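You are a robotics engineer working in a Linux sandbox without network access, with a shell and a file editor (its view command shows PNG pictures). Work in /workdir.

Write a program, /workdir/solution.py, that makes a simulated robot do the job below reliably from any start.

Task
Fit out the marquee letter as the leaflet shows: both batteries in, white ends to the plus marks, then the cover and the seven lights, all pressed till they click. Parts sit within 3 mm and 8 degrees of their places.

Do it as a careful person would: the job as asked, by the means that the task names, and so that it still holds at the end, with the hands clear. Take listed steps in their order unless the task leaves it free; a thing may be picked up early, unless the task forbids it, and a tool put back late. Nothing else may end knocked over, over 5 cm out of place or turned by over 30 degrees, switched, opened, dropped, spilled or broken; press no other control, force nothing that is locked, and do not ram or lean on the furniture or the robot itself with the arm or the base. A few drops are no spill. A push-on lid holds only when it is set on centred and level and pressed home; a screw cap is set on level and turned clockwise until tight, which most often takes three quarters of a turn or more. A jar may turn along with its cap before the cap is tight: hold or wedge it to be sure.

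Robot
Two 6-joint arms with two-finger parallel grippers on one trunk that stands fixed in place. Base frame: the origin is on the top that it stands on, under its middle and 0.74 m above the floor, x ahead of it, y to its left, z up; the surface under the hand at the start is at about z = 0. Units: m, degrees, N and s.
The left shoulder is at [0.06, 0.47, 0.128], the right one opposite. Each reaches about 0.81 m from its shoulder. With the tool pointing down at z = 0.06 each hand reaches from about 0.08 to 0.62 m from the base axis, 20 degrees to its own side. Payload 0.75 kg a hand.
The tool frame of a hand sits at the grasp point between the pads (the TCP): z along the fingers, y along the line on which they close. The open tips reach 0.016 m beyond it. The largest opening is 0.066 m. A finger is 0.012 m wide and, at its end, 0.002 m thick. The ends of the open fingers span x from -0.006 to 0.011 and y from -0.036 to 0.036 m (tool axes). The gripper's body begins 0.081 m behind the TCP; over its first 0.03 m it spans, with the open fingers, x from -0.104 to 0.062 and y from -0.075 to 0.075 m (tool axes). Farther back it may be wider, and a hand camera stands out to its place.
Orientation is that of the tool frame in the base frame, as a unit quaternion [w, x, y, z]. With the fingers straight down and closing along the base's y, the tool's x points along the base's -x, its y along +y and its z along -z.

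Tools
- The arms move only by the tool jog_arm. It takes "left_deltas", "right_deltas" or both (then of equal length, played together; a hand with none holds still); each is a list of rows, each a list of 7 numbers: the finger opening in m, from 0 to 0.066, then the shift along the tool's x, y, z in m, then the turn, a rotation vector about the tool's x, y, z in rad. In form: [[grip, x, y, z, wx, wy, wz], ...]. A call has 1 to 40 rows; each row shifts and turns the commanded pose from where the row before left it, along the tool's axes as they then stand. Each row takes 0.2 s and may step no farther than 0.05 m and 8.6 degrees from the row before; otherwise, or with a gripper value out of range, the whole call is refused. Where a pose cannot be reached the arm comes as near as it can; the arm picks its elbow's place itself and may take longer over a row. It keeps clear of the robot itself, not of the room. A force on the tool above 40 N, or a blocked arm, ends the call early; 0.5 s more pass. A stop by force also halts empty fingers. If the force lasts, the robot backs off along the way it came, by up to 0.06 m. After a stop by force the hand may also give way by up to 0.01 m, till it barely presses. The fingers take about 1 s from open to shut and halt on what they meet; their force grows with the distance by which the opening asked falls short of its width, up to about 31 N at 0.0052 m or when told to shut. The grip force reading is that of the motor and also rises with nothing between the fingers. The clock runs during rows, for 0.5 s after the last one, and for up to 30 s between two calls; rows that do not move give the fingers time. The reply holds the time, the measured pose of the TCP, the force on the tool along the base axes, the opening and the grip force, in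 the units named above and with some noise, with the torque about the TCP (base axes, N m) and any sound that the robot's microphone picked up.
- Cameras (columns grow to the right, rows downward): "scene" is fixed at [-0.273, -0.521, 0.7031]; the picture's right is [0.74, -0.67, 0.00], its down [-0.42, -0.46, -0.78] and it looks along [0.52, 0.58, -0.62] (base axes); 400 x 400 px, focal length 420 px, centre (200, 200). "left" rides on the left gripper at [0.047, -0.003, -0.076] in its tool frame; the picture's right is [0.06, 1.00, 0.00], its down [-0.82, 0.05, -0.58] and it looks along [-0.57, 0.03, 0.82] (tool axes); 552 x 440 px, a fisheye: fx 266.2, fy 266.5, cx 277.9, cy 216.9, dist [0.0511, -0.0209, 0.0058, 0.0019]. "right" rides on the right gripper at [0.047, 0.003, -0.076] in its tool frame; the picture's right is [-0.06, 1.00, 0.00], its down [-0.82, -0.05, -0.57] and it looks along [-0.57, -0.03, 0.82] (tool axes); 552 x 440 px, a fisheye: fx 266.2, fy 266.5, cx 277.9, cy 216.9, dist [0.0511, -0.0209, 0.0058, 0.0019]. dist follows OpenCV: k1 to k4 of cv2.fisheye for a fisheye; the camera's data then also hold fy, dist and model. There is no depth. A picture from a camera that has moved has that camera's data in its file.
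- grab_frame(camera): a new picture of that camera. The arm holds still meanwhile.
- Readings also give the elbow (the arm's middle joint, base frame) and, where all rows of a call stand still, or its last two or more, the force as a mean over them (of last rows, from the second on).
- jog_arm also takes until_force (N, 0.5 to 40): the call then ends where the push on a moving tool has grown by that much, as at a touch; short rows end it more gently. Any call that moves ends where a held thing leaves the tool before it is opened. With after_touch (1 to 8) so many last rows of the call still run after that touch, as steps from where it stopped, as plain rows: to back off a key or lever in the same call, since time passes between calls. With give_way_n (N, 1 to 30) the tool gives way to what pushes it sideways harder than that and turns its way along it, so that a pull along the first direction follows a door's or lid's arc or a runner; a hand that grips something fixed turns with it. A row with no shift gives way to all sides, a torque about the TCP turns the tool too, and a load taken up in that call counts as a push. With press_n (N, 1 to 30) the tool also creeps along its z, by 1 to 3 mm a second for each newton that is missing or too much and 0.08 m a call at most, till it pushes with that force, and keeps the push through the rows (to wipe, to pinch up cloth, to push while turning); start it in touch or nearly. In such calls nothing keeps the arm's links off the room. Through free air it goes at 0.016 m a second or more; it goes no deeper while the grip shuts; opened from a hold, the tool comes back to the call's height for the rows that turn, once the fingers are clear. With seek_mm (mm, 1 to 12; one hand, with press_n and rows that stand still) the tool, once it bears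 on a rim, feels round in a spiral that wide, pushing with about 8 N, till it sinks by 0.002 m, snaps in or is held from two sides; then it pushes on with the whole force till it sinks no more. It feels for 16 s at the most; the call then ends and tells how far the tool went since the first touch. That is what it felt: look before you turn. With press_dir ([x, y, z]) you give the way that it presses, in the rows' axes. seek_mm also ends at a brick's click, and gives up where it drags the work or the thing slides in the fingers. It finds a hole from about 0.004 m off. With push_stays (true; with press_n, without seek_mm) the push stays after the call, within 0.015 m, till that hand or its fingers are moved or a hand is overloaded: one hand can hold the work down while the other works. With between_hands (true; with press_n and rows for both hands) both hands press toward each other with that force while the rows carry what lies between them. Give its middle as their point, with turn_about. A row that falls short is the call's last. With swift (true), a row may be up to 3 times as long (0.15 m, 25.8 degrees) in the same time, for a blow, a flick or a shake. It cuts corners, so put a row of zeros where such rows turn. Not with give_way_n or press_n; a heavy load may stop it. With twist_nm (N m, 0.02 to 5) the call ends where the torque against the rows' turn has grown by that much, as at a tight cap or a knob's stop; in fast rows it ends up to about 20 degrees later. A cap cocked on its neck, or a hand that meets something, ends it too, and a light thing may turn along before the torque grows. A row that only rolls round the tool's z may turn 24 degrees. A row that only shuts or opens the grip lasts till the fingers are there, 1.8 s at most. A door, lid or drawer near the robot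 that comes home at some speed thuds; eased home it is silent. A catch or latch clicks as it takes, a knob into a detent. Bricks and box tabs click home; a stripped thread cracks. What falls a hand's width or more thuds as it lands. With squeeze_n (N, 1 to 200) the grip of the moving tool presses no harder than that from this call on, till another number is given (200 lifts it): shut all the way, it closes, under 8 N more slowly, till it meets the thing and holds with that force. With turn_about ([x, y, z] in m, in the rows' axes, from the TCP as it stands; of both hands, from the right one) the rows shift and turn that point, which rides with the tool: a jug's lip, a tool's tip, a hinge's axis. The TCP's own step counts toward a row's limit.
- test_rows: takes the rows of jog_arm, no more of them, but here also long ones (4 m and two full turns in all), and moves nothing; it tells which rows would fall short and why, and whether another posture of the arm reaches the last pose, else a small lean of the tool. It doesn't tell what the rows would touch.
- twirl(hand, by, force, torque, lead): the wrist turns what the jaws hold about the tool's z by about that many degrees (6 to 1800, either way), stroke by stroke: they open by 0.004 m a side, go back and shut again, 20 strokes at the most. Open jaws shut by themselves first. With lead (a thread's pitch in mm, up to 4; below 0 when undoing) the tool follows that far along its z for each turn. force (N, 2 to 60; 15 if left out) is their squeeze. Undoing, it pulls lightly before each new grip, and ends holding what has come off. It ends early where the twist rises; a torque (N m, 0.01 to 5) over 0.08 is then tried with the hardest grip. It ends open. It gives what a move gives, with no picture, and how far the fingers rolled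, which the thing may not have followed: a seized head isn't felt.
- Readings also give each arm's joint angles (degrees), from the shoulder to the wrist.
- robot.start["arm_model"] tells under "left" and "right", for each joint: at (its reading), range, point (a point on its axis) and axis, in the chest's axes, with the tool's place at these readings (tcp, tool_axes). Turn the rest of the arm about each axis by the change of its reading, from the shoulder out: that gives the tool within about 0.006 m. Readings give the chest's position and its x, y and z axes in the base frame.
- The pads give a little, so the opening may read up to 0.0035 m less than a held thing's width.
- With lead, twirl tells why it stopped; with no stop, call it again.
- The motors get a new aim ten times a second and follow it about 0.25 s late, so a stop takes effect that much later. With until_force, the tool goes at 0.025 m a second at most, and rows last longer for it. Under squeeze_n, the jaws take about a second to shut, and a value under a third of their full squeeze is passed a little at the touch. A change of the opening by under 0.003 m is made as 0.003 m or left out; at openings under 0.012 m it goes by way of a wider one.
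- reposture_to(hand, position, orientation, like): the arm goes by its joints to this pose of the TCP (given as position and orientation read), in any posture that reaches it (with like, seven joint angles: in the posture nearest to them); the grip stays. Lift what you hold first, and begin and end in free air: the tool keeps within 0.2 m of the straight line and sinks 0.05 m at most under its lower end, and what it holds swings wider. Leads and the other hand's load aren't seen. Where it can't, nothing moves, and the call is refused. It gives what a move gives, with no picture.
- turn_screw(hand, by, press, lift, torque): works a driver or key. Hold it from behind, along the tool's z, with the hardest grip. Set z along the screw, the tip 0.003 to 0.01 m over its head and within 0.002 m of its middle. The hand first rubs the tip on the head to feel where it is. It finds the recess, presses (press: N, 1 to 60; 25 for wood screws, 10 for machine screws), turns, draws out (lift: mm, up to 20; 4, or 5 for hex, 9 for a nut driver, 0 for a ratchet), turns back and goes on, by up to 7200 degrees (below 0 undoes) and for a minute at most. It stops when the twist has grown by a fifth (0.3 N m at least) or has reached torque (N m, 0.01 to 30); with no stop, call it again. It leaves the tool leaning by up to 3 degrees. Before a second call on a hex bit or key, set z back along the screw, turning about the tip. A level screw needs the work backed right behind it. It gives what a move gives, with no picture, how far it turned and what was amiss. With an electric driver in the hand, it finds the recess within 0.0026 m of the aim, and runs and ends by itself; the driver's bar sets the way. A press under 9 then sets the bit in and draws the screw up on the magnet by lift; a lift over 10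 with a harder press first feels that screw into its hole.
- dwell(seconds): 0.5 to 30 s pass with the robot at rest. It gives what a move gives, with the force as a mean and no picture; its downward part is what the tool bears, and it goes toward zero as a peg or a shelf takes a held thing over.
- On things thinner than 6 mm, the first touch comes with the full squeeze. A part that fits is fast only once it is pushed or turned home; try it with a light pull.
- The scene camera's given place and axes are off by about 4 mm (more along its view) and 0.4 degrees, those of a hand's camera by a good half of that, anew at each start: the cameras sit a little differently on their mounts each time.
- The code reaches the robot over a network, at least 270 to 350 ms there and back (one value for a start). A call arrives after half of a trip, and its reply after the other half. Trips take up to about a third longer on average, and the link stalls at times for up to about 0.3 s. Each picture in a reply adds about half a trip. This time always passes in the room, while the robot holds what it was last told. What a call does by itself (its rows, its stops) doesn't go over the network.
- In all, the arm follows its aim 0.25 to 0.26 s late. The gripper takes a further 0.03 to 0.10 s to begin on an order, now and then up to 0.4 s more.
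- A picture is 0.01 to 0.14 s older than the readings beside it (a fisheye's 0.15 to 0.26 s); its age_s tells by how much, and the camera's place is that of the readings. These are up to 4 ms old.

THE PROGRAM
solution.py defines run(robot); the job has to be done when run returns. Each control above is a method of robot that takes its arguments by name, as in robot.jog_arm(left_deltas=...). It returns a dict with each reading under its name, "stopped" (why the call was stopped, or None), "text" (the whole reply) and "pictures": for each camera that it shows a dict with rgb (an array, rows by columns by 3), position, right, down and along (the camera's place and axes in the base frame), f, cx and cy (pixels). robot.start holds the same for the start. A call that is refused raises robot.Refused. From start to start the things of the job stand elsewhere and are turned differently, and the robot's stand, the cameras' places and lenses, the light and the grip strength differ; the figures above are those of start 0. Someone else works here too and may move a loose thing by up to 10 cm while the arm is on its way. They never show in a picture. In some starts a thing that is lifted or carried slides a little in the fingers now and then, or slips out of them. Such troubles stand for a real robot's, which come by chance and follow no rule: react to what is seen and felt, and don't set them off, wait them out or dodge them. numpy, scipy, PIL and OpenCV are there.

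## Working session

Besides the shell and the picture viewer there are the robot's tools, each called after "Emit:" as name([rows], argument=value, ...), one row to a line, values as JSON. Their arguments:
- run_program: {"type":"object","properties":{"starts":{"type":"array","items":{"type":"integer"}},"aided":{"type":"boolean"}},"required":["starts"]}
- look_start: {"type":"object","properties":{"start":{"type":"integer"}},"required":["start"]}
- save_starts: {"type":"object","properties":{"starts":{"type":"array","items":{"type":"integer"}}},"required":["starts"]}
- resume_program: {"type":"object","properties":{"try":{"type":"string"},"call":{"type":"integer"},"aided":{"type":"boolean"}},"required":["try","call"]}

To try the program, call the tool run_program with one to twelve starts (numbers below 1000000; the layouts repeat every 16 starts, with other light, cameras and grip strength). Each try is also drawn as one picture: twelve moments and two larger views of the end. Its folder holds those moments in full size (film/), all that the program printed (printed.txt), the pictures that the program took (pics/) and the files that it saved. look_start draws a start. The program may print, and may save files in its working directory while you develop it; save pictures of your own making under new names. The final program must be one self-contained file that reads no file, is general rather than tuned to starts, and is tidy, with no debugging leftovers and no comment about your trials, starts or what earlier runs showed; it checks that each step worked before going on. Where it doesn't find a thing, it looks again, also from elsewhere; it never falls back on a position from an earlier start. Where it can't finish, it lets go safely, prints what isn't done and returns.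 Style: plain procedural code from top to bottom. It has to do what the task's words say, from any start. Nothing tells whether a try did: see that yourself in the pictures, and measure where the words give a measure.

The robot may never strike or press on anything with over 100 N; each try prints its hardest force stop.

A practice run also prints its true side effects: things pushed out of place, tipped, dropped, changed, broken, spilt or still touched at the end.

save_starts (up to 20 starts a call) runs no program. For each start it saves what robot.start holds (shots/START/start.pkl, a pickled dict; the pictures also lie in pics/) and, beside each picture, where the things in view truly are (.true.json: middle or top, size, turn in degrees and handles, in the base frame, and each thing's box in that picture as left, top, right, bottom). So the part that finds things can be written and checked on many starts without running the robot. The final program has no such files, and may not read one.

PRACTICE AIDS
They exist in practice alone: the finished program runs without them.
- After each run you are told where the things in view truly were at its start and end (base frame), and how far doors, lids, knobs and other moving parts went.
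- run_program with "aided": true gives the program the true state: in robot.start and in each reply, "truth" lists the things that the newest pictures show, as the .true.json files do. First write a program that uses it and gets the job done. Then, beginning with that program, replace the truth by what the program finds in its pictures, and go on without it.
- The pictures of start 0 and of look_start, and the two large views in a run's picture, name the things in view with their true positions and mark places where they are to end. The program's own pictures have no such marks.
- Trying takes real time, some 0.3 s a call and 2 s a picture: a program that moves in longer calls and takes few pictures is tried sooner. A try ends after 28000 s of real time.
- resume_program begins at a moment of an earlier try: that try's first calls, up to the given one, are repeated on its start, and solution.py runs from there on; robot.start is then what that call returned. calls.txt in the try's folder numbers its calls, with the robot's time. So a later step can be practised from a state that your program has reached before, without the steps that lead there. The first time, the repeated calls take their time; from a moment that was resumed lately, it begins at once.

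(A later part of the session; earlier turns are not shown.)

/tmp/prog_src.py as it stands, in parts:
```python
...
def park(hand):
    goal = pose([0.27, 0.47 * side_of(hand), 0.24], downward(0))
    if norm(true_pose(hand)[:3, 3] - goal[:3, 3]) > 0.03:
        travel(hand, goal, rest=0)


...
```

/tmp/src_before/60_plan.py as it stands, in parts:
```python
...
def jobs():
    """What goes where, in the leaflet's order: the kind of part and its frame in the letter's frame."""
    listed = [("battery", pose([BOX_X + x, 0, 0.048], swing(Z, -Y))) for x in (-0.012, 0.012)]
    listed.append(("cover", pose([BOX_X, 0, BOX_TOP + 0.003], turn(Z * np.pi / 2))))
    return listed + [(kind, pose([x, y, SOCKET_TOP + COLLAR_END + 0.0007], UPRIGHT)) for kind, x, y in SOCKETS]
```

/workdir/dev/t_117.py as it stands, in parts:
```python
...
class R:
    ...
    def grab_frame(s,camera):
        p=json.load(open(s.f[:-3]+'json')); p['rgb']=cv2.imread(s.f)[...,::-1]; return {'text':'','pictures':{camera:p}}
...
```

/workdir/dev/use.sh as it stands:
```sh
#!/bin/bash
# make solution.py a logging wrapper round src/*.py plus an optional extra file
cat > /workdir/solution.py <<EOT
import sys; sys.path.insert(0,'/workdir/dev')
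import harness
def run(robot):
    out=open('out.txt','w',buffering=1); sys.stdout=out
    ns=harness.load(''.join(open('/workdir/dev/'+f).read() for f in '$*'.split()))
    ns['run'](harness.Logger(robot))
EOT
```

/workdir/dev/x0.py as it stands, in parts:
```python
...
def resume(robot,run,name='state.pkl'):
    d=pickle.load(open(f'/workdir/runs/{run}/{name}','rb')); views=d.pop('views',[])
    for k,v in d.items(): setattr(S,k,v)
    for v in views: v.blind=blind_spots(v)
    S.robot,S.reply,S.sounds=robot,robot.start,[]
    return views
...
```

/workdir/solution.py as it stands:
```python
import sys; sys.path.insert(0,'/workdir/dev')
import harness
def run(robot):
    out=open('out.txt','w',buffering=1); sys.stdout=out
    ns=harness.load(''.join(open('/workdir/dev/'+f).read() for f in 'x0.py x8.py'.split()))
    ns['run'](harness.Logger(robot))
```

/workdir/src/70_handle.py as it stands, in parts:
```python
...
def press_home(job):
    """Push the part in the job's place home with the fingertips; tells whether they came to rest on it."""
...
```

Emit:
run_program(starts=[114,130,98,91,107,75,103,87])

```text
start 114: the program ran to its end; ended at 1151 s after 588 calls; force stops 0; side effects: none; picture: runs/051_start114/film.png
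truly, at the start (base frame, m): purple battery middle [0.188, 0.187, 0.007], turned -100.0 degrees; purple battery middle [0.337, 0.087, 0.018], turned 68.0 degrees; battery cover middle [0.412, 0.108, 0.021], turned 31.0 degrees; yellow globe light middle [0.243, -0.151, 0.02], turned -86.0 degrees; yellow globe light middle [0.329, -0.251, 0.032], turned -90.0 degrees; yellow globe light middle [0.254, -0.253, 0.02], turned 142.0 degrees; yellow globe light middle [0.176, -0.298, 0.009], turned -141.0 degrees; green globe light middle [0.201, -0.179, 0.015], turned 164.0 degrees; green globe light middle [0.231, -0.227, 0.02], turned 7.0 degrees; blue globe light middle [0.366, -0.209, 0.02], turned 149.0 degrees; red marquee letter middle [0.342, -0.05, 0.034], turned -90.0 degrees; marquee work board middle [0.343, -0.05, 0.012], turned -90.0 degrees; marquee leaflet middle [0.617, -0.023, 0.133], turned -94.0 degrees
truly, at the end (base frame, m): battery cover middle [0.26, -0.051, 0.06], turned 90.0 degrees; yellow globe light middle [0.317, -0.104, 0.055], turned -15.0 degrees; yellow globe light middle [0.436, 0.003, 0.055], turned 1.0 degrees; yellow globe light middle [0.437, -0.103, 0.055], turned -135.0 degrees; yellow globe light middle [0.316, 0.002, 0.055], turned -17.0 degrees; green globe light middle [0.377, -0.103, 0.055], turned -133.0 degrees; green globe light middle [0.376, 0.003, 0.055], turned -115.0 degrees; blue globe light middle [0.376, -0.05, 0.055], turned -130.0 degrees

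start 130: the program ran to its end; ended at 1195 s after 611 calls; force stops 0; side effects: none; picture: runs/051_start130/film.png
truly, at the start (base frame, m): purple battery middle [0.188, 0.187, 0.007], turned -100.0 degrees; purple battery middle [0.337, 0.087, 0.018], turned 68.0 degrees; battery cover middle [0.412, 0.108, 0.021], turned 31.0 degrees; yellow globe light middle [0.243, -0.151, 0.02], turned -86.0 degrees; yellow globe light middle [0.329, -0.251, 0.032], turned -90.0 degrees; yellow globe light middle [0.254, -0.253, 0.02], turned 142.0 degrees; yellow globe light middle [0.176, -0.298, 0.009], turned -141.0 degrees; green globe light middle [0.201, -0.179, 0.015], turned 164.0 degrees; green globe light middle [0.231, -0.227, 0.02], turned 7.0 degrees; blue globe light middle [0.366, -0.209, 0.02], turned 149.0 degrees; red marquee letter middle [0.342, -0.05, 0.034], turned -90.0 degrees; marquee work board middle [0.343, -0.05, 0.012], turned -90.0 degrees; marquee leaflet middle [0.617, -0.023, 0.133], turned -94.0 degrees
truly, at the end (base frame, m): battery cover middle [0.261, -0.049, 0.06], turned 90.0 degrees; yellow globe light middle [0.317, -0.102, 0.055], turned 25.0 degrees; yellow globe light middle [0.437, 0.004, 0.055], turned 2.0 degrees; yellow globe light middle [0.437, -0.102, 0.055], turned -144.0 degrees; yellow globe light middle [0.317, 0.004, 0.055], turned -18.0 degrees; green globe light middle [0.377, -0.102, 0.055], turned -95.0 degrees; green globe light middle [0.377, 0.004, 0.055], turned 146.0 degrees; blue globe light middle [0.376, -0.049, 0.055], turned -165.0 degrees

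start 98: the program ran to its end; ended at 1150 s after 584 calls; force stops 0; side effects: none; picture: runs/051_start98/film.png
truly, at the start (base frame, m): purple battery middle [0.188, 0.187, 0.007], turned -100.0 degrees; purple battery middle [0.337, 0.087, 0.018], turned 68.0 degrees; battery cover middle [0.412, 0.108, 0.021], turned 31.0 degrees; yellow globe light middle [0.244, -0.151, 0.02], turned -86.0 degrees; yellow globe light middle [0.329, -0.251, 0.032], turned -90.0 degrees; yellow globe light middle [0.254, -0.253, 0.02], turned 142.0 degrees; yellow globe light middle [0.177, -0.298, 0.009], turned -141.0 degrees; green globe light middle [0.201, -0.178, 0.015], turned 164.0 degrees; green globe light middle [0.231, -0.227, 0.02], turned 7.0 degrees; blue globe light middle [0.366, -0.209, 0.02], turned 149.0 degrees; red marquee letter middle [0.342, -0.05, 0.034], turned -90.0 degrees; marquee work board middle [0.343, -0.05, 0.012], turned -90.0 degrees; marquee leaflet middle [0.617, -0.023, 0.133], turned -94.0 degrees
truly, at the end (base frame, m): battery cover middle [0.261, -0.049, 0.06], turned 90.0 degrees; yellow globe light middle [0.317, -0.102, 0.055], turned 20.0 degrees; yellow globe light middle [0.437, 0.004, 0.055], turned 1.0 degrees; yellow globe light middle [0.437, -0.102, 0.055], turned -105.0 degrees; yellow globe light middle [0.315, 0.004, 0.057], turned 21.0 degrees; green globe light middle [0.377, -0.102, 0.055], turned -94.0 degrees; green globe light middle [0.376, 0.004, 0.056], turned -114.0 degrees; blue globe light middle [0.377, -0.049, 0.055], turned -113.0 degrees

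start 91: the program ran to its end; ended at 1031 s after 563 calls; force stops 0; side effects: none; picture: runs/051_start91/film.png
truly, at the start (base frame, m): purple battery middle [0.173, 0.185, 0.022], turned -90.0 degrees; purple battery middle [0.233, 0.211, 0.018], turned -50.0 degrees; battery cover middle [0.331, 0.174, 0.021], turned 66.0 degrees; yellow globe light middle [0.121, -0.15, 0.02], turned 135.0 degrees; yellow globe light middle [0.273, -0.153, 0.02], turned -69.0 degrees; yellow globe light middle [0.132, -0.217, 0.02], turned -178.0 degrees; yellow globe light middle [0.19, -0.353, 0.009], turned -79.0 degrees; green globe light middle [0.302, -0.237, 0.02], turned -88.0 degrees; green globe light middle [0.294, -0.354, 0.009], turned 53.0 degrees; blue globe light middle [0.328, -0.127, 0.02], turned 68.0 degrees; red marquee letter middle [0.242, 0.0, 0.034], turned -90.0 degrees; marquee work board middle [0.243, 0.0, 0.012], turned -90.0 degrees; marquee leaflet middle [0.516, 0.06, 0.133], turned -92.0 degrees
truly, at the end (base frame, m): battery cover middle [0.16, 0.0, 0.06], turned 90.0 degrees; yellow globe light middle [0.337, -0.053, 0.055], turned -124.0 degrees; yellow globe light middle [0.216, 0.053, 0.055], turned -100.0 degrees; yellow globe light middle [0.336, 0.053, 0.056], turned -115.0 degrees; yellow globe light middle [0.216, -0.053, 0.055], turned 85.0 degrees; green globe light middle [0.277, -0.052, 0.056], turned -78.0 degrees; green globe light middle [0.277, 0.053, 0.055], turned 26.0 degrees; blue globe light middle [0.277, 0.0, 0.055], turned -125.0 degrees

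start 107: the program ran to its end; ended at 921 s after 476 calls; force stops 0; side effects: none; picture: runs/051_start107/film.png
truly, at the start (base frame, m): purple battery middle [0.173, 0.185, 0.022], turned -90.0 degrees; purple battery middle [0.233, 0.211, 0.018], turned -50.0 degrees; battery cover middle [0.331, 0.174, 0.021], turned 66.0 degrees; yellow globe light middle [0.121, -0.15, 0.02], turned 135.0 degrees; yellow globe light middle [0.273, -0.153, 0.02], turned -69.0 degrees; yellow globe light middle [0.132, -0.217, 0.02], turned -178.0 degrees; yellow globe light middle [0.19, -0.353, 0.009], turned -79.0 degrees; green globe light middle [0.302, -0.237, 0.02], turned -88.0 degrees; green globe light middle [0.294, -0.354, 0.009], turned 53.0 degrees; blue globe light middle [0.328, -0.127, 0.02], turned 68.0 degrees; marquee work board middle [0.243, 0.0, 0.012], turned -90.0 degrees; red marquee letter middle [0.242, 0.0, 0.034], turned -90.0 degrees
truly, at the end (base frame, m): battery cover middle [0.16, 0.0, 0.06], turned 90.0 degrees; yellow globe light middle [0.335, -0.054, 0.056], turned -64.0 degrees; yellow globe light middle [0.216, 0.052, 0.055], turned -95.0 degrees; yellow globe light middle [0.336, 0.052, 0.055], turned -84.0 degrees; yellow globe light middle [0.215, -0.053, 0.055], turned 105.0 degrees; green globe light middle [0.275, -0.054, 0.055], turned -82.0 degrees; green globe light middle [0.276, 0.052, 0.055], turned 76.0 degrees; blue globe light middle [0.276, -0.001, 0.055], turned -75.0 degrees

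start 75: the program ran to its end; ended at 1032 s after 524 calls; force stops 0; side effects: none; picture: runs/051_start75/film.png
truly, at the start (base frame, m): purple battery middle [0.173, 0.185, 0.022], turned -90.0 degrees; purple battery middle [0.233, 0.211, 0.018], turned -50.0 degrees; battery cover middle [0.331, 0.174, 0.021], turned 66.0 degrees; yellow globe light middle [0.121, -0.15, 0.02], turned 135.0 degrees; yellow globe light middle [0.273, -0.153, 0.02], turned -69.0 degrees; yellow globe light middle [0.132, -0.217, 0.02], turned -178.0 degrees; yellow globe light middle [0.19, -0.353, 0.009], turned -79.0 degrees; green globe light middle [0.302, -0.237, 0.02], turned -88.0 degrees; green globe light middle [0.294, -0.354, 0.009], turned 53.0 degrees; blue globe light middle [0.328, -0.127, 0.02], turned 68.0 degrees; red marquee letter middle [0.242, 0.0, 0.034], turned -90.0 degrees; marquee work board middle [0.243, 0.0, 0.012], turned -90.0 degrees; marquee leaflet middle [0.516, 0.06, 0.133], turned -92.0 degrees
truly, at the end (base frame, m): battery cover middle [0.161, 0.0, 0.06], turned 90.0 degrees; yellow globe light middle [0.337, -0.053, 0.055], turned -84.0 degrees; yellow globe light middle [0.217, 0.053, 0.055], turned -96.0 degrees; yellow globe light middle [0.336, 0.053, 0.055], turned -95.0 degrees; yellow globe light middle [0.217, -0.052, 0.056], turned -104.0 degrees; green globe light middle [0.277, -0.053, 0.055], turned -81.0 degrees; green globe light middle [0.276, 0.053, 0.055], turned 86.0 degrees; blue globe light middle [0.277, 0.0, 0.055], turned -74.0 degrees

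start 103: the program ran to its end; ended at 997 s after 526 calls; force stops 0; side effects: none; picture: runs/051_start103/film.png
truly, at the start (base frame, m): purple battery middle [0.11, 0.18, 0.018], turned -124.0 degrees; purple battery middle [0.224, 0.171, 0.018], turned 3.0 degrees; battery cover middle [0.317, 0.142, 0.021], turned -78.0 degrees; yellow globe light middle [0.113, -0.192, 0.02], turned -123.0 degrees; yellow globe light middle [0.3, -0.275, 0.02], turned -94.0 degrees; yellow globe light middle [0.136, -0.272, 0.02], turned -156.0 degrees; yellow globe light middle [0.197, -0.395, 0.009], turned -74.0 degrees; green globe light middle [0.278, -0.322, 0.02], turned 3.0 degrees; green globe light middle [0.184, -0.172, 0.02], turned 24.0 degrees; blue globe light middle [0.32, -0.168, 0.02], turned 84.0 degrees; red marquee letter middle [0.242, -0.05, 0.034], turned -90.0 degrees; marquee work board middle [0.243, -0.05, 0.012], turned -90.0 degrees
truly, at the end (base frame, m): battery cover middle [0.16, -0.05, 0.06], turned -90.0 degrees; yellow globe light middle [0.217, 0.003, 0.055], turned -94.0 degrees; yellow globe light middle [0.336, -0.104, 0.055], turned -87.0 degrees; yellow globe light middle [0.337, 0.003, 0.055], turned -104.0 degrees; yellow globe light middle [0.216, -0.103, 0.055], turned 111.0 degrees; green globe light middle [0.277, 0.003, 0.055], turned -154.0 degrees; green globe light middle [0.276, -0.103, 0.055], turned 125.0 degrees; blue globe light middle [0.276, -0.05, 0.055], turned -155.0 degrees

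start 87: the program ran to its end; ended at 1051 s after 548 calls; force stops 0; side effects: none; picture: runs/051_start87/film.png
truly, at the start (base frame, m): purple battery middle [0.11, 0.18, 0.018], turned -124.0 degrees; purple battery middle [0.224, 0.171, 0.018], turned 3.0 degrees; battery cover middle [0.317, 0.142, 0.021], turned -78.0 degrees; yellow globe light middle [0.3, -0.275, 0.02], turned -94.0 degrees; yellow globe light middle [0.136, -0.272, 0.02], turned -156.0 degrees; yellow globe light middle [0.197, -0.395, 0.009], turned -74.0 degrees; green globe light middle [0.278, -0.322, 0.02], turned 3.0 degrees; green globe light middle [0.184, -0.172, 0.02], turned 24.0 degrees; blue globe light middle [0.32, -0.168, 0.02], turned 84.0 degrees; marquee work board middle [0.243, -0.05, 0.012], turned -90.0 degrees; marquee leaflet middle [0.501, 0.003, 0.133], turned -90.0 degrees; red marquee letter middle [0.242, -0.05, 0.034], turned -90.0 degrees
truly, at the end (base frame, m): battery cover middle [0.16, -0.049, 0.06], turned -90.0 degrees; yellow globe light middle [0.216, 0.004, 0.055], turned -96.0 degrees; yellow globe light middle [0.337, -0.102, 0.055], turned -85.0 degrees; yellow globe light middle [0.336, 0.004, 0.055], turned -105.0 degrees; yellow globe light middle [0.216, -0.102, 0.055], turned 4.0 degrees; green globe light middle [0.276, 0.004, 0.055], turned -148.0 degrees; green globe light middle [0.276, -0.102, 0.055], turned 95.0 degrees; blue globe light middle [0.276, -0.049, 0.055], turned -153.0 degrees
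```

```bash
cd /workdir; python dev/sum.py 051; python - <<'E'
import glob,re,numpy as np
rows={}
for f in sorted(glob.glob('runs/051*/out.txt')):
    kind=None; press=False
    for l in open(f):
        w=l.split()
        if l.startswith('====='):
            press=w[1]=='press'
            if not press: kind=w[1]
        elif l.startswith('push'):
            i=w.index('side'); tr=[re.match(r'(-?[\d.]+):(-?\d+)/(\d+)',t).groups() for t in w[1:i]]
            k='light' if kind in('blue','green','yellow') else kind
            rows.setdefault((k,press,'snap' in l),[]).append((len(tr),max(int(t[1]) for t in tr),max(int(t[2]) for t in tr),float(tr[-1][0])))
            if 'snap' not in l: print(f,k,l[:300].strip())
for k,v in sorted(rows.items(),key=str):
    a=np.array(v,float)
    print(k,len(v),'F',np.percentile(a[:,1],[0,10,50,90,97,100]),'nominal',np.percentile(a[:,2],[0,10,50,90,97,100]),'left',np.percentile(a[:,3],[0,10,50,90,100]).round(1))
E
grep -h -A3 -m1 '^put' runs/051_start{114,130,98}/out.txt | cut -c1-200
```

```text
051_start103 {S10} batL+ batL+ covL+ bluR+ greR+ greR(re) greL+ yelR+ yelR+ yelR+ yelR(re)~<the yellow light did not stay where it was laid>{S1} yelR+(seated 0.61 0.2 0.9 9 k49) preR[x -1.4:26/14]<all parts are fitted> 
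051_start107 {S10} batL+ batL(re) batL+ covL+ bluR+ greR+ greR+ yelR+ yelR+ yelR+ yelR(re) yelL+<all parts are fitted> 
051_start114 {S10} batL~ batL+ batL<the battery is not where it was seen>{S9} batL+ covL+ bluR+ greR+(seated 0.38 0.6 0.4 0 k23) greR(re)<the green light did not stay where it was laid>{S5} greR+ yelR+ yelR~+ yelR(re) yelR+ yelR(re) yelL+<all parts are fitted> 
051_start130 {S10} batL~<the battery did not stay where it was laid>{S10} batL+ batL+ covL+ bluR+ greR[x 9.1:16/9]+ greR(re)<the green light did not stay where it was laid>{S5} greR+ yelR+ yelR+ yelR(re)~ yelR+ yelR(re) yelL+<all parts are fitted> 
051_start75 {S10} batL+ batL(re) batL+ covL[x 2.2:34/23]~~+ bluR+ greR+ greR+ yelR+ yelR+ yelR+ yelR(re)~<the yellow light did not stay where it was laid>{S1} yelR+<all parts are fitted> 
051_start87 {S10} batL+ batL(re)<the fingers missed the battery>{S9} batL+ covL+ bluR+ greR+ greR(re) greL+ yelR+ yelR+ yelR+ yelR(re)~<the yellow light did not stay where it was laid>{S1} yelR+<all parts are fitted> 
051_start91 {S10} batL+ batL(re) batL+ covL+ bluR[x 9.5:15/9]+ greR[x 9.8:14/9]+ greR+ yelR~~[x 9.5:16/9]+ yelR+ yelR[x 9.3:17/10]+ yelR(re) yelL+<all parts are fitted> 
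051_start98 {S10} batL~+ batL{call 103 stopped in row 8 (left hand): the held thing l}<the battery slipped out of the fingers>{S9} batL~+ covL+ bluR+ greR+(seated 0.38 1.8 0.8 0 k20) greR(re)<the green light did not stay where it was laid>{S5} greR+ yelR+ yelR+ yelR(re) yelR+ rakR<no yellow light could be gripped where it lay>{S1} yelR+<all parts are fitted> 
runs/051_start103/out.txt light push 5.2:1/0 0.2:2/0 -1.0:11/0 -1.0:11/0 -1.0:12/0 -1.0:11/0 -1.0:14/2 -1.2:13/4 -1.3:19/6 -1.4:18/8 -1.4:22/10 -1.5:25/12 -1.4:26/14 side -0.4 -0.6 []
runs/051_start130/out.txt light push 9.4:2/0 9.3:4/0 9.3:6/1 9.4:6/2 9.2:10/3 9.3:10/4 9.2:10/5 9.3:12/6 9.2:13/7 9.2:14/8 9.1:16/9 side 1.8 -0.6 []
runs/051_start75/out.txt cover push 5.3:8/0 5.3:6/1 4.9:8/2 4.6:13/4 2.8:10/5 2.8:13/6 2.7:17/8 2.7:16/9 2.6:21/11 2.6:22/13 2.5:25/15 2.5:27/16 2.5:27/18 2.4:30/20 2.4:32/22 2.2:34/23 side 0.6 -1.6 []
runs/051_start91/out.txt light push 10.3:3/0 10.2:4/1 10.1:7/2 10.0:9/3 9.9:9/4 9.9:12/5 9.9:12/7 9.9:15/8 9.5:15/9 side 0.4 0.2 []
runs/051_start91/out.txt light push 10.2:3/0 10.2:5/1 10.0:6/2 10.1:7/3 10.1:8/4 10.0:10/5 9.9:12/6 9.8:12/7 9.8:14/8 9.8:14/9 side -1.8 0.7 []
runs/051_start91/out.txt light push 10.3:5/0 10.2:6/1 10.0:8/2 10.0:7/3 10.0:9/4 9.9:11/5 9.9:12/5 10.0:15/6 9.9:14/7 9.8:16/8 9.5:16/9 side 0.6 -0.8 []
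runs/051_start91/out.txt light push 9.8:4/0 9.7:6/1 9.4:10/2 9.7:9/3 9.6:12/5 9.6:11/6 9.4:13/7 9.4:15/9 9.3:17/10 side 1.7 0.1 []
('battery', False, True) 16 F [ 7.   7.   8.   9.5 10.  10. ] nominal [0.   1.5  2.   3.   3.55 4.  ] left [0.3 0.4 0.8 2.6 3.9]
('cover', False, False) 1 F [34. 34. 34. 34. 34. 34.] nominal [23. 23. 23. 23. 23. 23.] left [2.2 2.2 2.2 2.2 2.2]
('cover', False, True) 8 F [15.   15.7  17.   18.6  19.58 20.  ] nominal [ 7.    7.   10.   11.9  13.37 14.  ] left [-1.3 -0.8 -0.2  0.4  0.7]
('light', False, False) 5 F [14.   14.4  16.   16.6  16.88 17.  ] nominal [ 9.    9.    9.    9.6   9.88 10.  ] left [9.1 9.2 9.5 9.7 9.8]
('light', False, True) 56 F [10.   11.   12.   13.5  15.35 20.  ] nominal [ 4.  5.  7.  9. 11. 15.] left [-1.  -0.4  0.2  0.9  1.1]
('light', True, False) 1 F [26. 26. 26. 26. 26. 26.] nominal [14. 14. 14. 14. 14. 14.] left [-1.4 -1.4 -1.4 -1.4 -1.4]
put -66 51 41 -9 92 -156 z -0.17 0.02 -0.99
approach 9 -0.4 -0.3 0.1 a0.4
push 7.5:3/0 5.5:6/1 2.6:7/2 1.8:7/1 side 0.4 -0.5 ['snap']
ease -0.1 0.5 0.4
--
put -65 55 35 -13 98 -155 z -0.26 0.02 -0.97
approach 7 -0.4 0.6 0.4 a1.6
push 6.1:3/0 5.6:6/0 4.4:4/2 4.4:8/2 2.5:7/4 0.6:9/4 side 0.9 -0.2 ['snap']
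ease -0.3 0.6 0.3
--
put -67 55 35 -8 98 -156 z -0.18 0.06 -0.98
approach 6 0.0 0.1 0.8 a1.9
push 8.1:4/0 7.3:7/1 3.9:10/2 side 0.4 0.4 ['snap']
ease 0.0 -0.1 0.2
```

```bash
cd /workdir; cut -c1-330 runs/051_start98/out.txt | sed -n 1,175p; ls runs/051_start98 | head -30
```

```text
cover? 417 105 18 0.95 0.97
survey [('bat', '342 85 19'), ('bat', '194 186 9'), ('cov', '417 105 18'), ('blu', '377 -209 22'), ('gre', '229 -235 23'), ('gre', '197 -181 11'), ('yel', '332 -253 41'), ('yel', '257 -262 22'), ('yel', '183 -306 11'), ('yel', '239 -155 23')]
===== battery left cost 2.2 direct call 60
refit 1.00 [-0.1 -0.1 -0.6 | 0.5 -0.2 0.0] k0
approach 8 0.5 0.3 -0.9 a0.2
grip 13.0
in hand 0.68 [-0.1 0.0 0.5 | -0.0 0.6 -0.2] k1
SLID 1.00 [1.6 -0.1 -2.0 | -0.0 3.4 -0.3]
in hand 1.00 [-0.1 0.1 0.1 | 0.0 0.2 -0.0] k2
local [-0.0 0.1 -0.3 | 0.0 -0.1 -0.1]
put -67 55 35 -8 98 -156 z -0.18 0.06 -0.98
approach 6 0.0 0.1 0.8 a1.9
push 8.1:4/0 7.3:7/1 3.9:10/2 side 0.4 0.4 ['snap']
ease 0.0 -0.1 0.2
seated 0.63 1.2 0.3 1 k3
===== battery left cost 2.5 direct call 92
refit 0.90 [0.3 0.5 -0.8 | -0.1 0.0 0.0] k4
approach 7 0.6 0.2 -0.7 a0.2
grip 12.8
  !! call 103 stopped in row 8 (left hand): the held thing left the tool; the commanded pose is now the measured one stopped in row 8 (left hand): the held thing left the tool; the commanded pose is now the measured one
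the battery slipped out of the fingers
cover? 417 105 19 0.93 0.98
survey [('bat', '195 186 8'), ('cov', '417 105 19'), ('blu', '377 -209 22'), ('gre', '229 -236 22'), ('gre', '197 -181 11'), ('yel', '332 -253 42'), ('yel', '184 -307 12'), ('yel', '257 -263 23'), ('yel', '239 -155 23')]
===== battery left cost 4.3 direct call 134
refit 0.94 [0.2 -0.0 -0.8 | -0.5 0.1 0.1] k5
approach 6 0.1 -0.2 -0.5 a0.1
grip 13.0
in hand 0.82 [0.1 -0.1 0.3 | 0.0 0.6 -0.1] k6
in hand 0.68 [-0.0 0.0 0.1 | 0.0 0.5 -0.5] k7
SLID 0.95 [1.4 0.1 -2.1 | -0.0 2.8 -0.6]
local [-0.3 0.8 -0.1 | 0.0 -0.1 -0.3]
put -71 48 48 11 84 -162 z 0.17 0.06 -0.98
approach 6 -0.2 0.1 -0.7 a0.9
push 4.7:6/0 3.4:7/0 side 0.0 -0.2 ['snap']
ease -0.1 0.0 0.2
seated 1.00 1.3 1.8 2 k8
===== cover left cost 0.6 direct call 163
refit 0.97 [0.3 -0.1 0.1 | -0.1 0.2 0.0] k9
approach 11 0.5 -0.6 0.1 a0.3
grip 11.8
in hand 1.00 [-0.3 0.1 0.5 | 0.2 -0.0 -0.4] k10
in hand 0.86 [0.3 0.2 3.8 | 0.5 -0.1 -0.2] k11
local [-0.2 0.6 -0.2 | -0.0 -0.1 -0.2]
put -69 47 44 1 89 22 z 0.02 0.00 -1.00
approach 9 0.6 -0.1 0.4 a1.1
push 7.1:1/0 3.0:2/1 1.8:8/0 1.7:8/1 1.7:11/2 1.7:10/4 1.7:9/5 1.7:8/7 1.6:16/8 1.6:12/9 1.5:17/11 1.5:17/12 0.3:17/14 side 0.4 -0.4 ['snap']
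seated 0.81 1.8 0.5 4 k12
===== blue right cost 2.4 direct call 208
refit 0.96 [0.1 0.2 -0.5 | 0.1 -0.3 -0.1] k13
approach 6 0.3 -0.1 -0.5 a0.9
grip 19.0
in hand 0.85 [-0.6 0.7 0.8 | -0.1 -0.2 0.1] k14
in hand 0.82 [0.3 0.1 -1.3 | 0.1 0.0 -0.2] k15
local [-0.4 -0.1 0.1 | -0.0 0.0 -0.0]
put 41 21 112 92 31 -117 z 0.15 0.81 -0.57
approach 6 0.3 0.5 0.3 a0.3
push 9.1:4/0 8.7:5/0 7.1:5/1 6.8:5/2 6.3:7/3 4.9:9/3 3.9:10/4 3.9:10/5 3.7:12/6 -0.2:11/7 side -0.4 -0.9 ['snap']
seated 0.73 1.3 0.5 3 k16
===== green right cost 4.4 direct call 242
refit 0.96 [-0.0 0.3 -0.4 | -0.2 0.1 0.0] k17
approach 11 -0.6 -0.8 -0.5 a0.3
grip 19.4
in hand 0.95 [-0.8 0.6 0.2 | 0.2 -0.1 -0.3] k18
in hand 0.90 [0.2 0.1 -0.7 | 0.2 0.0 -0.3] k19
local [-0.4 0.4 0.1 | 0.1 -0.0 0.2]
put 43 29 98 80 38 -107 z -0.00 0.83 -0.56
approach 9 -0.7 0.1 -0.7 a0.3
push 9.0:3/0 8.5:3/0 8.1:4/1 7.2:5/2 6.2:7/3 5.1:7/3 4.3:9/4 4.3:10/5 4.1:11/6 3.7:12/7 3.6:14/8 3.5:15/9 0.2:12/10 side -0.1 0.5 ['snap']
seated 0.38 1.8 0.8 0 k20
===== green right cost 0.4 RELAY call 286
refit 0.91 [0.5 0.0 -0.3 | -0.0 -0.0 0.3] k21
approach 6 0.1 0.2 0.7 a0.2
grip 19.0
in hand 0.62 [-0.1 0.6 0.7 | -0.2 -0.0 0.2] k22
rest 360 inf
rest 360 inf
rest 360 2.0867386173151923
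approach 9 0.8 -0.0 0.8 a0.2
refit 0.17 [0.4 -1.3 0.2 | -0.1 0.0 -5.1] k23
the green light did not stay where it was laid
survey [('gre', '404 -301 23'), ('yel', '332 -253 41'), ('yel', '257 -262 23'), ('yel', '184 -306 12'), ('yel', '239 -155 23')]
===== green right cost 1.0 direct call 339
refit 0.97 [0.1 -0.3 -0.8 | -0.6 -0.0 -1.6] k24
approach 7 0.0 0.5 1.2 a0.7
grip 19.0
in hand 0.78 [-0.5 0.4 1.0 | -0.3 -0.3 0.2] k25
in hand 0.85 [-0.0 0.0 -0.8 | 0.1 -0.1 -0.1] k26
local [-0.4 -0.0 0.2 | -0.1 0.1 0.1]
put 42 13 111 34 28 -55 z 0.20 0.53 -0.82
approach 6 0.3 -0.3 0.0 a0.2
push 7.6:4/0 6.2:7/0 6.0:9/0 5.0:6/1 4.5:8/2 3.7:10/3 3.4:11/4 -0.2:9/5 side 0.8 -0.5 ['snap']
seated 0.67 1.0 0.3 1 k27
===== yellow right cost 0.4 direct call 372
refit 0.76 [-0.0 0.3 -0.4 | 0.2 -0.1 0.0] k28
approach 7 0.1 0.4 0.6 a0.5
grip 19.0
in hand 0.82 [1.4 0.4 -0.2 | -0.0 0.3 0.1] k29
in hand 0.79 [0.1 0.2 0.2 | 0.5 0.1 -0.3] k30
no sighting
put 51 32 81 0 32 1 z 0.36 0.45 -0.82
approach 6 0.2 0.3 0.3 a0.3
push 8.5:2/0 8.1:5/0 7.4:5/1 7.2:4/1 6.0:5/2 5.9:7/3 5.2:7/4 5.0:9/4 4.7:9/5 4.3:9/6 4.2:11/7 0.4:10/8 side -0.4 -0.9 ['snap']
seated 0.68 0.7 0.6 2 k31
===== yellow right cost 2.9 direct call 408
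refit 0.94 [-0.9 -0.0 -0.4 | -0.2 -0.2 -0.3] k32
approach 7 0.1 0.2 1.5 a0.1
grip 19.5
in hand 0.76 [-0.9 0.5 -0.2 | 0.5 0.0 -0.4] k33
in hand 0.74 [0.1 -0.1 -0.8 | -0.9 0.1 0.3] k34
local [-0.1 0.5 -0.0 | -0.1 0.0 0.5]
put 55 22 99 35 30 -74 z 0.08 0.60 -0.80
approach 7 0.1 0.6 -0.2 a0.1
push 8.8:2/0 8.4:5/0 7.4:4/1 6.7:6/2 6.2:7/3 5.5:7/4 5.2:10/5 5.1:10/6 4.7:12/7 4.5:12/8 4.2:14/9 4.0:14/10 0.8:14/11 -0.3:16/11 side -3.6 -0.2 ['snap']
seated 0.58 2.2 1.4 3 k35
===== yellow right cost 2.6 RELAY call 447
refit 0.93 [-0.1 -0.0 -0.2 | 0.0 -0.0 -0.1] k36
approach 6 -0.3 -0.7 -0.3 a0.4
grip 19.4
in hand 0.72 [1.5 0.5 -0.0 | 0.1 -0.2 0.2] k37
rest 360 0.9844352489043205
approach 6 -0.8 -0.0 0.3 a0.3
refit 0.93 [2.2 1.6 -0.5 | 0.1 0.0 -3.5] k38
===== yellow right cost 1.0 direct call 468
refit 0.95 [0.1 -0.2 -0.1 | -0.2 -0.1 0.1] k39
approach 7 -0.2 -0.6 -0.5 a0.1
grip 19.0
in hand 0.85 [0.8 0.5 0.3 | 0.2 -0.1 -0.2] k40
in hand 0.69 [0.2 0.2 -0.4 | -0.6 0.1 0.4] k41
local [0.5 0.8 0.3 | -0.2 0.0 0.3]
put 40 20 101 24 28 -39 z 0.30 0.49 -0.82
approach 6 -0.2 -0.5 -1.1 a0.3
push 8.6:7/0 7.0:4/1 5.8:7/1 5.7:8/2 4.5:8/3 4.0:7/3 3.5:10/4 3.0:12/5 2.9:11/6 -0.8:11/7 side 0.5 -0.2 ['snap']
seated 0.69 0.9 0.4 0 k42
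===== rake right cost -1.3 -0.00 -1.00 0.00 call 502
refit 0.93 [-0.3 0.0 -0.7 | -0.1 0.2 -0.6] k43
approach 7 0.5 0.7 0.1 a0.3
no yellow light could be gripped where it lay
survey [('yel', '243 -165 23')]
===== yellow right cost 3.8 direct call 542
refit 0.97 [-0.2 0.3 -0.5 | 0.0 -0.1 0.4] k44
approach 8 0.3 -0.6 0.1 a0.7
grip 19.2
in hand 0.67 [1.0 0.4 0.7 | -0.2 -0.0 0.1] k45
in hand 0.74 [0.1 0.0 -0.2 | 0.1 0.0 -0.1] k46
local [0.0 0.4 0.6 | -0.1 -0.0 -0.1]
put 63 9 118 -40 30 65 z 0.50 0.28 -0.82
approach 6 -0.8 -0.1 0.3 a0.3
push 8.1:2/0 7.5:8/0 6.1:6/1 4.9:6/1 4.1:9/2 3.7:11/3 3.2:10/5 3.1:12/6 -0.8:10/8 side 1.3 -0.6 ['snap']
seated 0.67 0.5 0.4 1 k47
seated 0.96 1.0 -0.4 1 k48
seated 0.77 0.5 0.7 2 k49
seated 0.76 0.9 1.5 0 k50
seated 0.78 1.1 0.3 1 k51
seated 0.73 0.7 0.4 2 k52
seated 0.85 0.9 2.0 1 k53
seated 0.68 1.2 0.1 2 k54
seated 0.99 0.9 0.3 0 k55
all parts are fitted
calls.txt
film
film.png
keep.pkl
log.pkl
out.txt
pics
printed.txt
prog_src.py
solution.py
state.pkl
survey134.pkl
survey339.pkl
survey542.pkl
survey60.pkl
```

```bash
cd /workdir; cat dev/x0.py; echo ------; cat dev/harness.py; echo -----; cat dev/xr.py; echo ----; cat dev/x9.py; tail -3 runs/051_start98/calls.txt
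```

```text
import pickle
np.set_printoptions(precision=2,suppress=True,linewidth=200)
KEEP=[]
def dump(name,**kw):
    pickle.dump(dict({k:v for k,v in vars(S).items() if k!='robot'},**kw),open(name,'wb'))
def resume(robot,run,name='state.pkl'):
    d=pickle.load(open(f'/workdir/runs/{run}/{name}','rb')); views=d.pop('views',[])
    for k,v in d.items(): setattr(S,k,v)
    for v in views: v.blind=blind_spots(v)
    S.robot,S.reply,S.sounds=robot,robot.start,[]
    return views
def fmt(a,k=1,d=1): return ' '.join('%.*f'%(d,x*k) for x in a)
def moved(a,b): d=difference(a,b); return '['+fmt(d[:3],1000)+' | '+fmt(np.degrees(d[3:]))+']'
def note(*a,keep=None):
    if keep is not None:
        with open('keep.pkl','ab') as f: pickle.dump(keep,f)
        KEEP.append(0); a=a+('k%d'%(len(KEEP)-1),)
    print(*a)
def note_reply():
    r=S.reply; t='|'.join(l[:110] for l in r['text'].split('\n') if not l.startswith(('t:','left_','right_','chest','left joints','right joints','stops so','heard: snap')))
    if t or r['stopped']: print('  !! call',S.robot.n,r['stopped'],t)
def note_views(views): dump('survey%d.pkl'%S.robot.n,views=views)
def held_truth(hand):
    if not (S.held and S.robot.truth and S.held.kind in LIGHTS): return ''
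    F=true_pose(hand)@S.held.in_hand; c=place(F,Z*0.009)
    t=min(S.robot.truth,key=lambda t:norm(np.array(t.get('centre',[9,9,9]))-c))
    return '(%s/%d)'%(fmt(np.array(t['centre'])-c,1000,0).replace(' ',','),t['tilt'])
------
"""Development harness: logs every call, or replays a log."""
import pickle, glob, time, sys, builtins, os, gzip
import numpy as np
def load(extra='', files=None):
    src=''.join(open(f).read() for f in (files or sorted(glob.glob('/workdir/src/[0-9]*.py'))))+'\n'+extra
    open('prog_src.py','w').write(src)
    ns={'__name__':'prog'}; exec(compile(src,os.path.abspath('prog_src.py'),'exec'),ns); return ns
class Logger:
    def __init__(s,robot):
        s._r=robot; s.start=robot.start; s.Refused=robot.Refused; s._f=open('log.pkl','wb'); s.n=0; s.truth=robot.start.get('truth'); s._w(('start',{},robot.start))
    def _w(s,e): pickle.dump(e,s._f); s._f.flush()
    def __getattr__(s,name):
        def call(**kw):
            r=getattr(s._r,name)(**kw); s.n+=1; s._w((name,kw,r))
            if r.get('truth'): s.truth=r['truth']
            return r
        return call
def entries(run):
    f=open(glob.glob(f'/workdir/runs/{run}/log.pkl')[0],'rb'); out=[]
    while True:
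        try: out.append(pickle.load(f))
        except EOFError: return out
class End(Exception): pass
class Replay:
    class Refused(Exception): pass
    def __init__(s,run): s.e=entries(run); s.start=s.e[0][2]; s.n=0; s.truth=s.start.get('truth')
    def __getattr__(s,name):
        def call(**kw):
            s.n+=1
            if s.n>=len(s.e) or s.e[s.n][0]!=name: raise End(f'call {s.n}: {name}')
            r=s.e[s.n][2]
            if r.get('truth'): s.truth=r['truth']
            return r
        return call
-----
def letter_truth(tag):
    S.robot.grab_frame(camera='right'); print(tag,[(t['name'][:3],t['centre'],t['tilt']) for t in S.robot.truth if 'letter' in t['name'] or ('green' in t['name'])])
def run(robot):
    resume(robot,'032_start102'); f=open('/workdir/runs/032_start102/keep.pkl','rb'); K=[pickle.load(f) for i in range(25)]
    for i,j in enumerate(S.jobs): j.done=i<5; j.sounds=[]
    job=S.jobs[5]; S.sounds=job.sounds; S.tried=[]; S.parts=[]; S.opening['right']=0.0; S.letter=K[24][6]
    part=S.held=SimpleNamespace(kind='green',hand='right',in_hand=K[24][3],grip=robot.start['right_gripper_width'],frame=np.eye(4))
    q=see_in_hand(part,0.05)[1]; part.frame=true_pose('right')@part.in_hand
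    print(q,misfit('green',part.frame,S.letter@job.spot)); S.tried.append(true_pose('right'))
    letter_truth('jam')
    for i in range(3): back_off('right',Z*0.01); letter_truth('up')
    try: set_in(job.spot)
    except Trouble as t: print(t)
    if not S.held: print(looks_seated(job,[look('right')]))
----
def ctl(name,hand,goal,away,tip):
    left=lambda: place(goal,tip)-place(true_pose(hand),tip); n=S.robot.n
    approach(hand,goal,away,tip)
    out=[S.robot.n-n-1,norm(left()[:2])*1000,left()[2]*1000,np.degrees(norm(difference(goal,true_pose(hand))[3:]))]
    start=read_pose(hand); aim=joints(hand,start)
    if name=='A': aim-=through_play(hand,joints(hand,shifted(start,-Z*.0025))-aim)
    for k in (1,2):
        if name=='C': creep(hand,np.r_[left()*[1,1,0]-Z*.0025,0,0,0],tip)
        else: last,aim=aim,joints(hand,shifted(start,-Z*.0025*k)); steer(hand,last,aim)
        out.append(norm(left()[:2])*1000)
    return out
def run(robot):
    begin(robot)
    rng=np.random.default_rng(int(abs(robot.start['left_position'][0])*1e4))
    S.letter=pose([rng.uniform(.25,.33),rng.uniform(-.05,.05),0.0],turn(Z*rng.uniform(-.1,.1)))
    R=[]
    for hand in HANDS:
        park(other_hand(hand)); S.opening[hand]=.02
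        for index in (0,2,3,6,8,9):
            kind,spot=jobs()[index]; in_hand=holds(kind)[0][0]; target=S.letter@spot
            tool=way_to_put(hand,SimpleNamespace(kind=kind),in_hand,target)[1]
            if tool is None: continue
            tip=place(inverse(tool)@target,Z*STEM_END*(index>2)); goal=shifted(tool,Z*.04)
            for name in 'ABC':
                try:
                    travel(hand,shifted(goal,np.r_[rng.uniform(-.03,.01),rng.uniform(-.03,.03),.05]),rest=0)
                    travel(hand,shifted(goal,Z*.027+np.r_[rng.normal(0,.002,2),0]))
                except Trouble: continue
                R.append((name,hand,index,np.degrees(joints(hand,goal))[2],*ctl(name,hand,goal,Z*.024,tip)))
                pickle.dump(R,open('ctl.pkl','wb'))
582 1144.0 s jog_arm
583 1144.3 s grab_frame
584 1149.8 s jog_arm
```

```bash
cd /workdir; cat > dev/xp.py <<'E'
def truths(tag):
    S.robot.grab_frame(camera='scene'); print(tag)
    for t in S.robot.truth:
        if 'light' in t['name'] or 'letter' in t['name'] or 'cover' in t['name']: print('  ',{k:v for k,v in t.items() if k!='box'})
def run(robot):
    resume(robot,'051_start98'); truths('before')
    job=min(S.jobs,key=lambda j:norm((S.letter@j.spot)[:2,3]-[0.32,0.0])); print(S.jobs.index(job),(S.letter@job.spot)[:3,3])
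    S.sounds=[]; S.tried=[]
    print(press_home(job)); park('right'); park('left'); truths('after')
E
dev/use.sh x0.py xp.py
```

```text
(no output)
```

Emit:
resume_program(try="051_start98", call=584, aided=true)

```text
start 98: the program crashed; ended at 1151 s after 1 calls; force stops 0; side effects: none; picture: runs/052_start98/film.png
truly, at the start (base frame, m): purple battery middle [0.188, 0.187, 0.007], turned -100.0 degrees; purple battery middle [0.337, 0.087, 0.018], turned 68.0 degrees; battery cover middle [0.412, 0.108, 0.021], turned 31.0 degrees; yellow globe light middle [0.244, -0.151, 0.02], turned -86.0 degrees; yellow globe light middle [0.329, -0.251, 0.032], turned -90.0 degrees; yellow globe light middle [0.254, -0.253, 0.02], turned 142.0 degrees; yellow globe light middle [0.177, -0.298, 0.009], turned -141.0 degrees; green globe light middle [0.201, -0.178, 0.015], turned 164.0 degrees; green globe light middle [0.231, -0.227, 0.02], turned 7.0 degrees; blue globe light middle [0.366, -0.209, 0.02], turned 149.0 degrees; red marquee letter middle [0.342, -0.05, 0.034], turned -90.0 degrees; marquee work board middle [0.343, -0.05, 0.012], turned -90.0 degrees; marquee leaflet middle [0.617, -0.023, 0.133], turned -94.0 degrees
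truly, at the end (base frame, m): purple battery middle [0.273, -0.049, 0.049], turned -89.0 degrees; purple battery middle [0.249, -0.049, 0.049], turned -90.0 degrees; battery cover middle [0.261, -0.049, 0.06], turned 90.0 degrees; yellow globe light middle [0.317, -0.102, 0.055], turned 20.0 degrees; yellow globe light middle [0.437, 0.004, 0.055], turned 1.0 degrees; yellow globe light middle [0.437, -0.102, 0.055], turned -105.0 degrees; yellow globe light middle [0.315, 0.004, 0.057], turned 21.0 degrees; green globe light middle [0.377, -0.102, 0.055], turned -94.0 degrees; green globe light middle [0.376, 0.004, 0.056], turned -114.0 degrees; blue globe light middle [0.377, -0.049, 0.055], turned -113.0 degrees
Traceback (most recent call last):
  File "solution.py", line 6, in run
    ns['run'](harness.Logger(robot))
    ~~~~~~~~~^^^^^^^^^^^^^^^^^^^^^^^
  File "/workdir/runs/052_start98/prog_src.py", line 1777, in run
    job=min(S.jobs,key=lambda j:norm((S.letter@j.spot)[:2,3]-[0.32,0.0])); print(S.jobs.index(job),(S.letter@job.spot)[:3,3])
                                                                                 ~~~~~~~~~~~~^^^^^
ValueError: The truth value of an array with more than one element is ambiguous. Use a.any() or a.all()
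```

```bash
cd /workdir; cat runs/052_start98/out.txt; sed -i 's/print(S.jobs.index(job),/print(/' dev/xp.py
```

```text
before
   {'name': 'battery cover', 'centre': [0.261, -0.049, 0.06], 'size': [0.068, 0.058, 0.019], 'yaw': 90.0, 'tilt': 0, 'foot_top_z': [0.051, 0.07]}
   {'name': 'yellow globe light', 'centre': [0.317, -0.102, 0.055], 'size': [0.021, 0.021, 0.038], 'yaw': 20.0, 'tilt': 0, 'foot_top_z': [0.036, 0.074]}
   {'name': 'yellow globe light', 'centre': [0.437, 0.004, 0.055], 'size': [0.021, 0.021, 0.038], 'yaw': 1.0, 'tilt': 0, 'foot_top_z': [0.036, 0.074]}
   {'name': 'yellow globe light', 'centre': [0.437, -0.102, 0.055], 'size': [0.021, 0.021, 0.038], 'yaw': -105.0, 'tilt': 1, 'foot_top_z': [0.036, 0.074]}
   {'name': 'yellow globe light', 'centre': [0.315, 0.004, 0.057], 'size': [0.021, 0.021, 0.038], 'yaw': 21.0, 'tilt': 4, 'foot_top_z': [0.037, 0.076]}
   {'name': 'green globe light', 'centre': [0.377, -0.102, 0.055], 'size': [0.021, 0.021, 0.038], 'yaw': -94.0, 'tilt': 0, 'foot_top_z': [0.036, 0.074]}
   {'name': 'green globe light', 'centre': [0.376, 0.004, 0.056], 'size': [0.021, 0.021, 0.038], 'yaw': -114.0, 'tilt': 2, 'foot_top_z': [0.037, 0.075]}
   {'name': 'blue globe light', 'centre': [0.377, -0.049, 0.055], 'size': [0.021, 0.021, 0.038], 'yaw': -113.0, 'tilt': 0, 'foot_top_z': [0.037, 0.074]}
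```

Emit:
resume_program(try="051_start98", call=584, aided=true)

```text
start 98: the program ran to its end; ended at 1210 s after 35 calls; force stops 0; side effects: none; picture: runs/053_start98/film.png
truly, at the start (base frame, m): purple battery middle [0.188, 0.187, 0.007], turned -100.0 degrees; purple battery middle [0.337, 0.087, 0.018], turned 68.0 degrees; battery cover middle [0.412, 0.108, 0.021], turned 31.0 degrees; yellow globe light middle [0.244, -0.151, 0.02], turned -86.0 degrees; yellow globe light middle [0.329, -0.251, 0.032], turned -90.0 degrees; yellow globe light middle [0.254, -0.253, 0.02], turned 142.0 degrees; yellow globe light middle [0.177, -0.298, 0.009], turned -141.0 degrees; green globe light middle [0.201, -0.178, 0.015], turned 164.0 degrees; green globe light middle [0.231, -0.227, 0.02], turned 7.0 degrees; blue globe light middle [0.366, -0.209, 0.02], turned 149.0 degrees; red marquee letter middle [0.342, -0.05, 0.034], turned -90.0 degrees; marquee work board middle [0.343, -0.05, 0.012], turned -90.0 degrees; marquee leaflet middle [0.617, -0.023, 0.133], turned -94.0 degrees
truly, at the end (base frame, m): battery cover middle [0.26, -0.049, 0.06], turned 90.0 degrees; yellow globe light middle [0.317, -0.102, 0.055], turned 20.0 degrees; yellow globe light middle [0.436, 0.004, 0.055], turned 1.0 degrees; yellow globe light middle [0.437, -0.102, 0.055], turned -105.0 degrees; yellow globe light middle [0.316, 0.004, 0.055], turned 21.0 degrees; green globe light middle [0.377, -0.102, 0.055], turned -94.0 degrees; green globe light middle [0.376, 0.004, 0.056], turned -114.0 degrees; blue globe light middle [0.376, -0.049, 0.055], turned -113.0 degrees
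```

```bash
cd /workdir; cat runs/053_start98/out.txt | cut -c1-260
```

```text
before
   {'name': 'battery cover', 'centre': [0.261, -0.049, 0.06], 'size': [0.068, 0.058, 0.019], 'yaw': 90.0, 'tilt': 0, 'foot_top_z': [0.051, 0.07]}
   {'name': 'yellow globe light', 'centre': [0.317, -0.102, 0.055], 'size': [0.021, 0.021, 0.038], 'yaw': 20.0, 'tilt': 0, 'foot_top_z': [0.036, 0.074]}
   {'name': 'yellow globe light', 'centre': [0.437, 0.004, 0.055], 'size': [0.021, 0.021, 0.038], 'yaw': 1.0, 'tilt': 0, 'foot_top_z': [0.036, 0.074]}
   {'name': 'yellow globe light', 'centre': [0.437, -0.102, 0.055], 'size': [0.021, 0.021, 0.038], 'yaw': -105.0, 'tilt': 1, 'foot_top_z': [0.036, 0.074]}
   {'name': 'yellow globe light', 'centre': [0.315, 0.004, 0.057], 'size': [0.021, 0.021, 0.038], 'yaw': 21.0, 'tilt': 4, 'foot_top_z': [0.037, 0.076]}
   {'name': 'green globe light', 'centre': [0.377, -0.102, 0.055], 'size': [0.021, 0.021, 0.038], 'yaw': -94.0, 'tilt': 0, 'foot_top_z': [0.036, 0.074]}
   {'name': 'green globe light', 'centre': [0.376, 0.004, 0.056], 'size': [0.021, 0.021, 0.038], 'yaw': -114.0, 'tilt': 2, 'foot_top_z': [0.037, 0.075]}
   {'name': 'blue globe light', 'centre': [0.377, -0.049, 0.055], 'size': [0.021, 0.021, 0.038], 'yaw': -113.0, 'tilt': 0, 'foot_top_z': [0.037, 0.074]}
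[0.32 0.   0.06]
===== press left call 1
local [0.8 0.6 -0.1 | -0.1 0.0 0.1]
approach 7 0.2 -0.5 0.1 a0.3
push 7.8:1/0 6.7:1/0 4.7:1/0 1.3:1/1 0.8:2/0 0.7:6/1 0.5:4/3 0.1:6/4 -0.0:7/5 -0.4:7/7 -0.4:12/8 -0.4:10/10 -0.5:15/11 -0.5:15/13 -0.4:16/14 -0.4:17/16 -0.4:18/17 -0.4:23/19 -0.5:24/20 -0.6:24/22 -0.6:29/23 side -0.2 0.4 []
True
after
   {'name': 'battery cover', 'centre': [0.26, -0.049, 0.06], 'size': [0.068, 0.058, 0.019], 'yaw': 90.0, 'tilt': 0, 'foot_top_z': [0.051, 0.07]}
   {'name': 'yellow globe light', 'centre': [0.317, -0.102, 0.055], 'size': [0.021, 0.021, 0.038], 'yaw': 20.0, 'tilt': 0, 'foot_top_z': [0.036, 0.074]}
   {'name': 'yellow globe light', 'centre': [0.436, 0.004, 0.055], 'size': [0.021, 0.021, 0.038], 'yaw': 1.0, 'tilt': 0, 'foot_top_z': [0.036, 0.074]}
   {'name': 'yellow globe light', 'centre': [0.437, -0.102, 0.055], 'size': [0.021, 0.021, 0.038], 'yaw': -105.0, 'tilt': 1, 'foot_top_z': [0.036, 0.074]}
   {'name': 'yellow globe light', 'centre': [0.316, 0.004, 0.055], 'size': [0.021, 0.021, 0.038], 'yaw': 21.0, 'tilt': 2, 'foot_top_z': [0.036, 0.075]}
   {'name': 'green globe light', 'centre': [0.377, -0.102, 0.055], 'size': [0.021, 0.021, 0.038], 'yaw': -94.0, 'tilt': 0, 'foot_top_z': [0.036, 0.074]}
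   {'name': 'green globe light', 'centre': [0.376, 0.004, 0.056], 'size': [0.021, 0.021, 0.038], 'yaw': -114.0, 'tilt': 2, 'foot_top_z': [0.037, 0.075]}
   {'name': 'blue globe light', 'centre': [0.376, -0.049, 0.055], 'size': [0.021, 0.021, 0.038], 'yaw': -113.0, 'tilt': 0, 'foot_top_z': [0.037, 0.074]}
```

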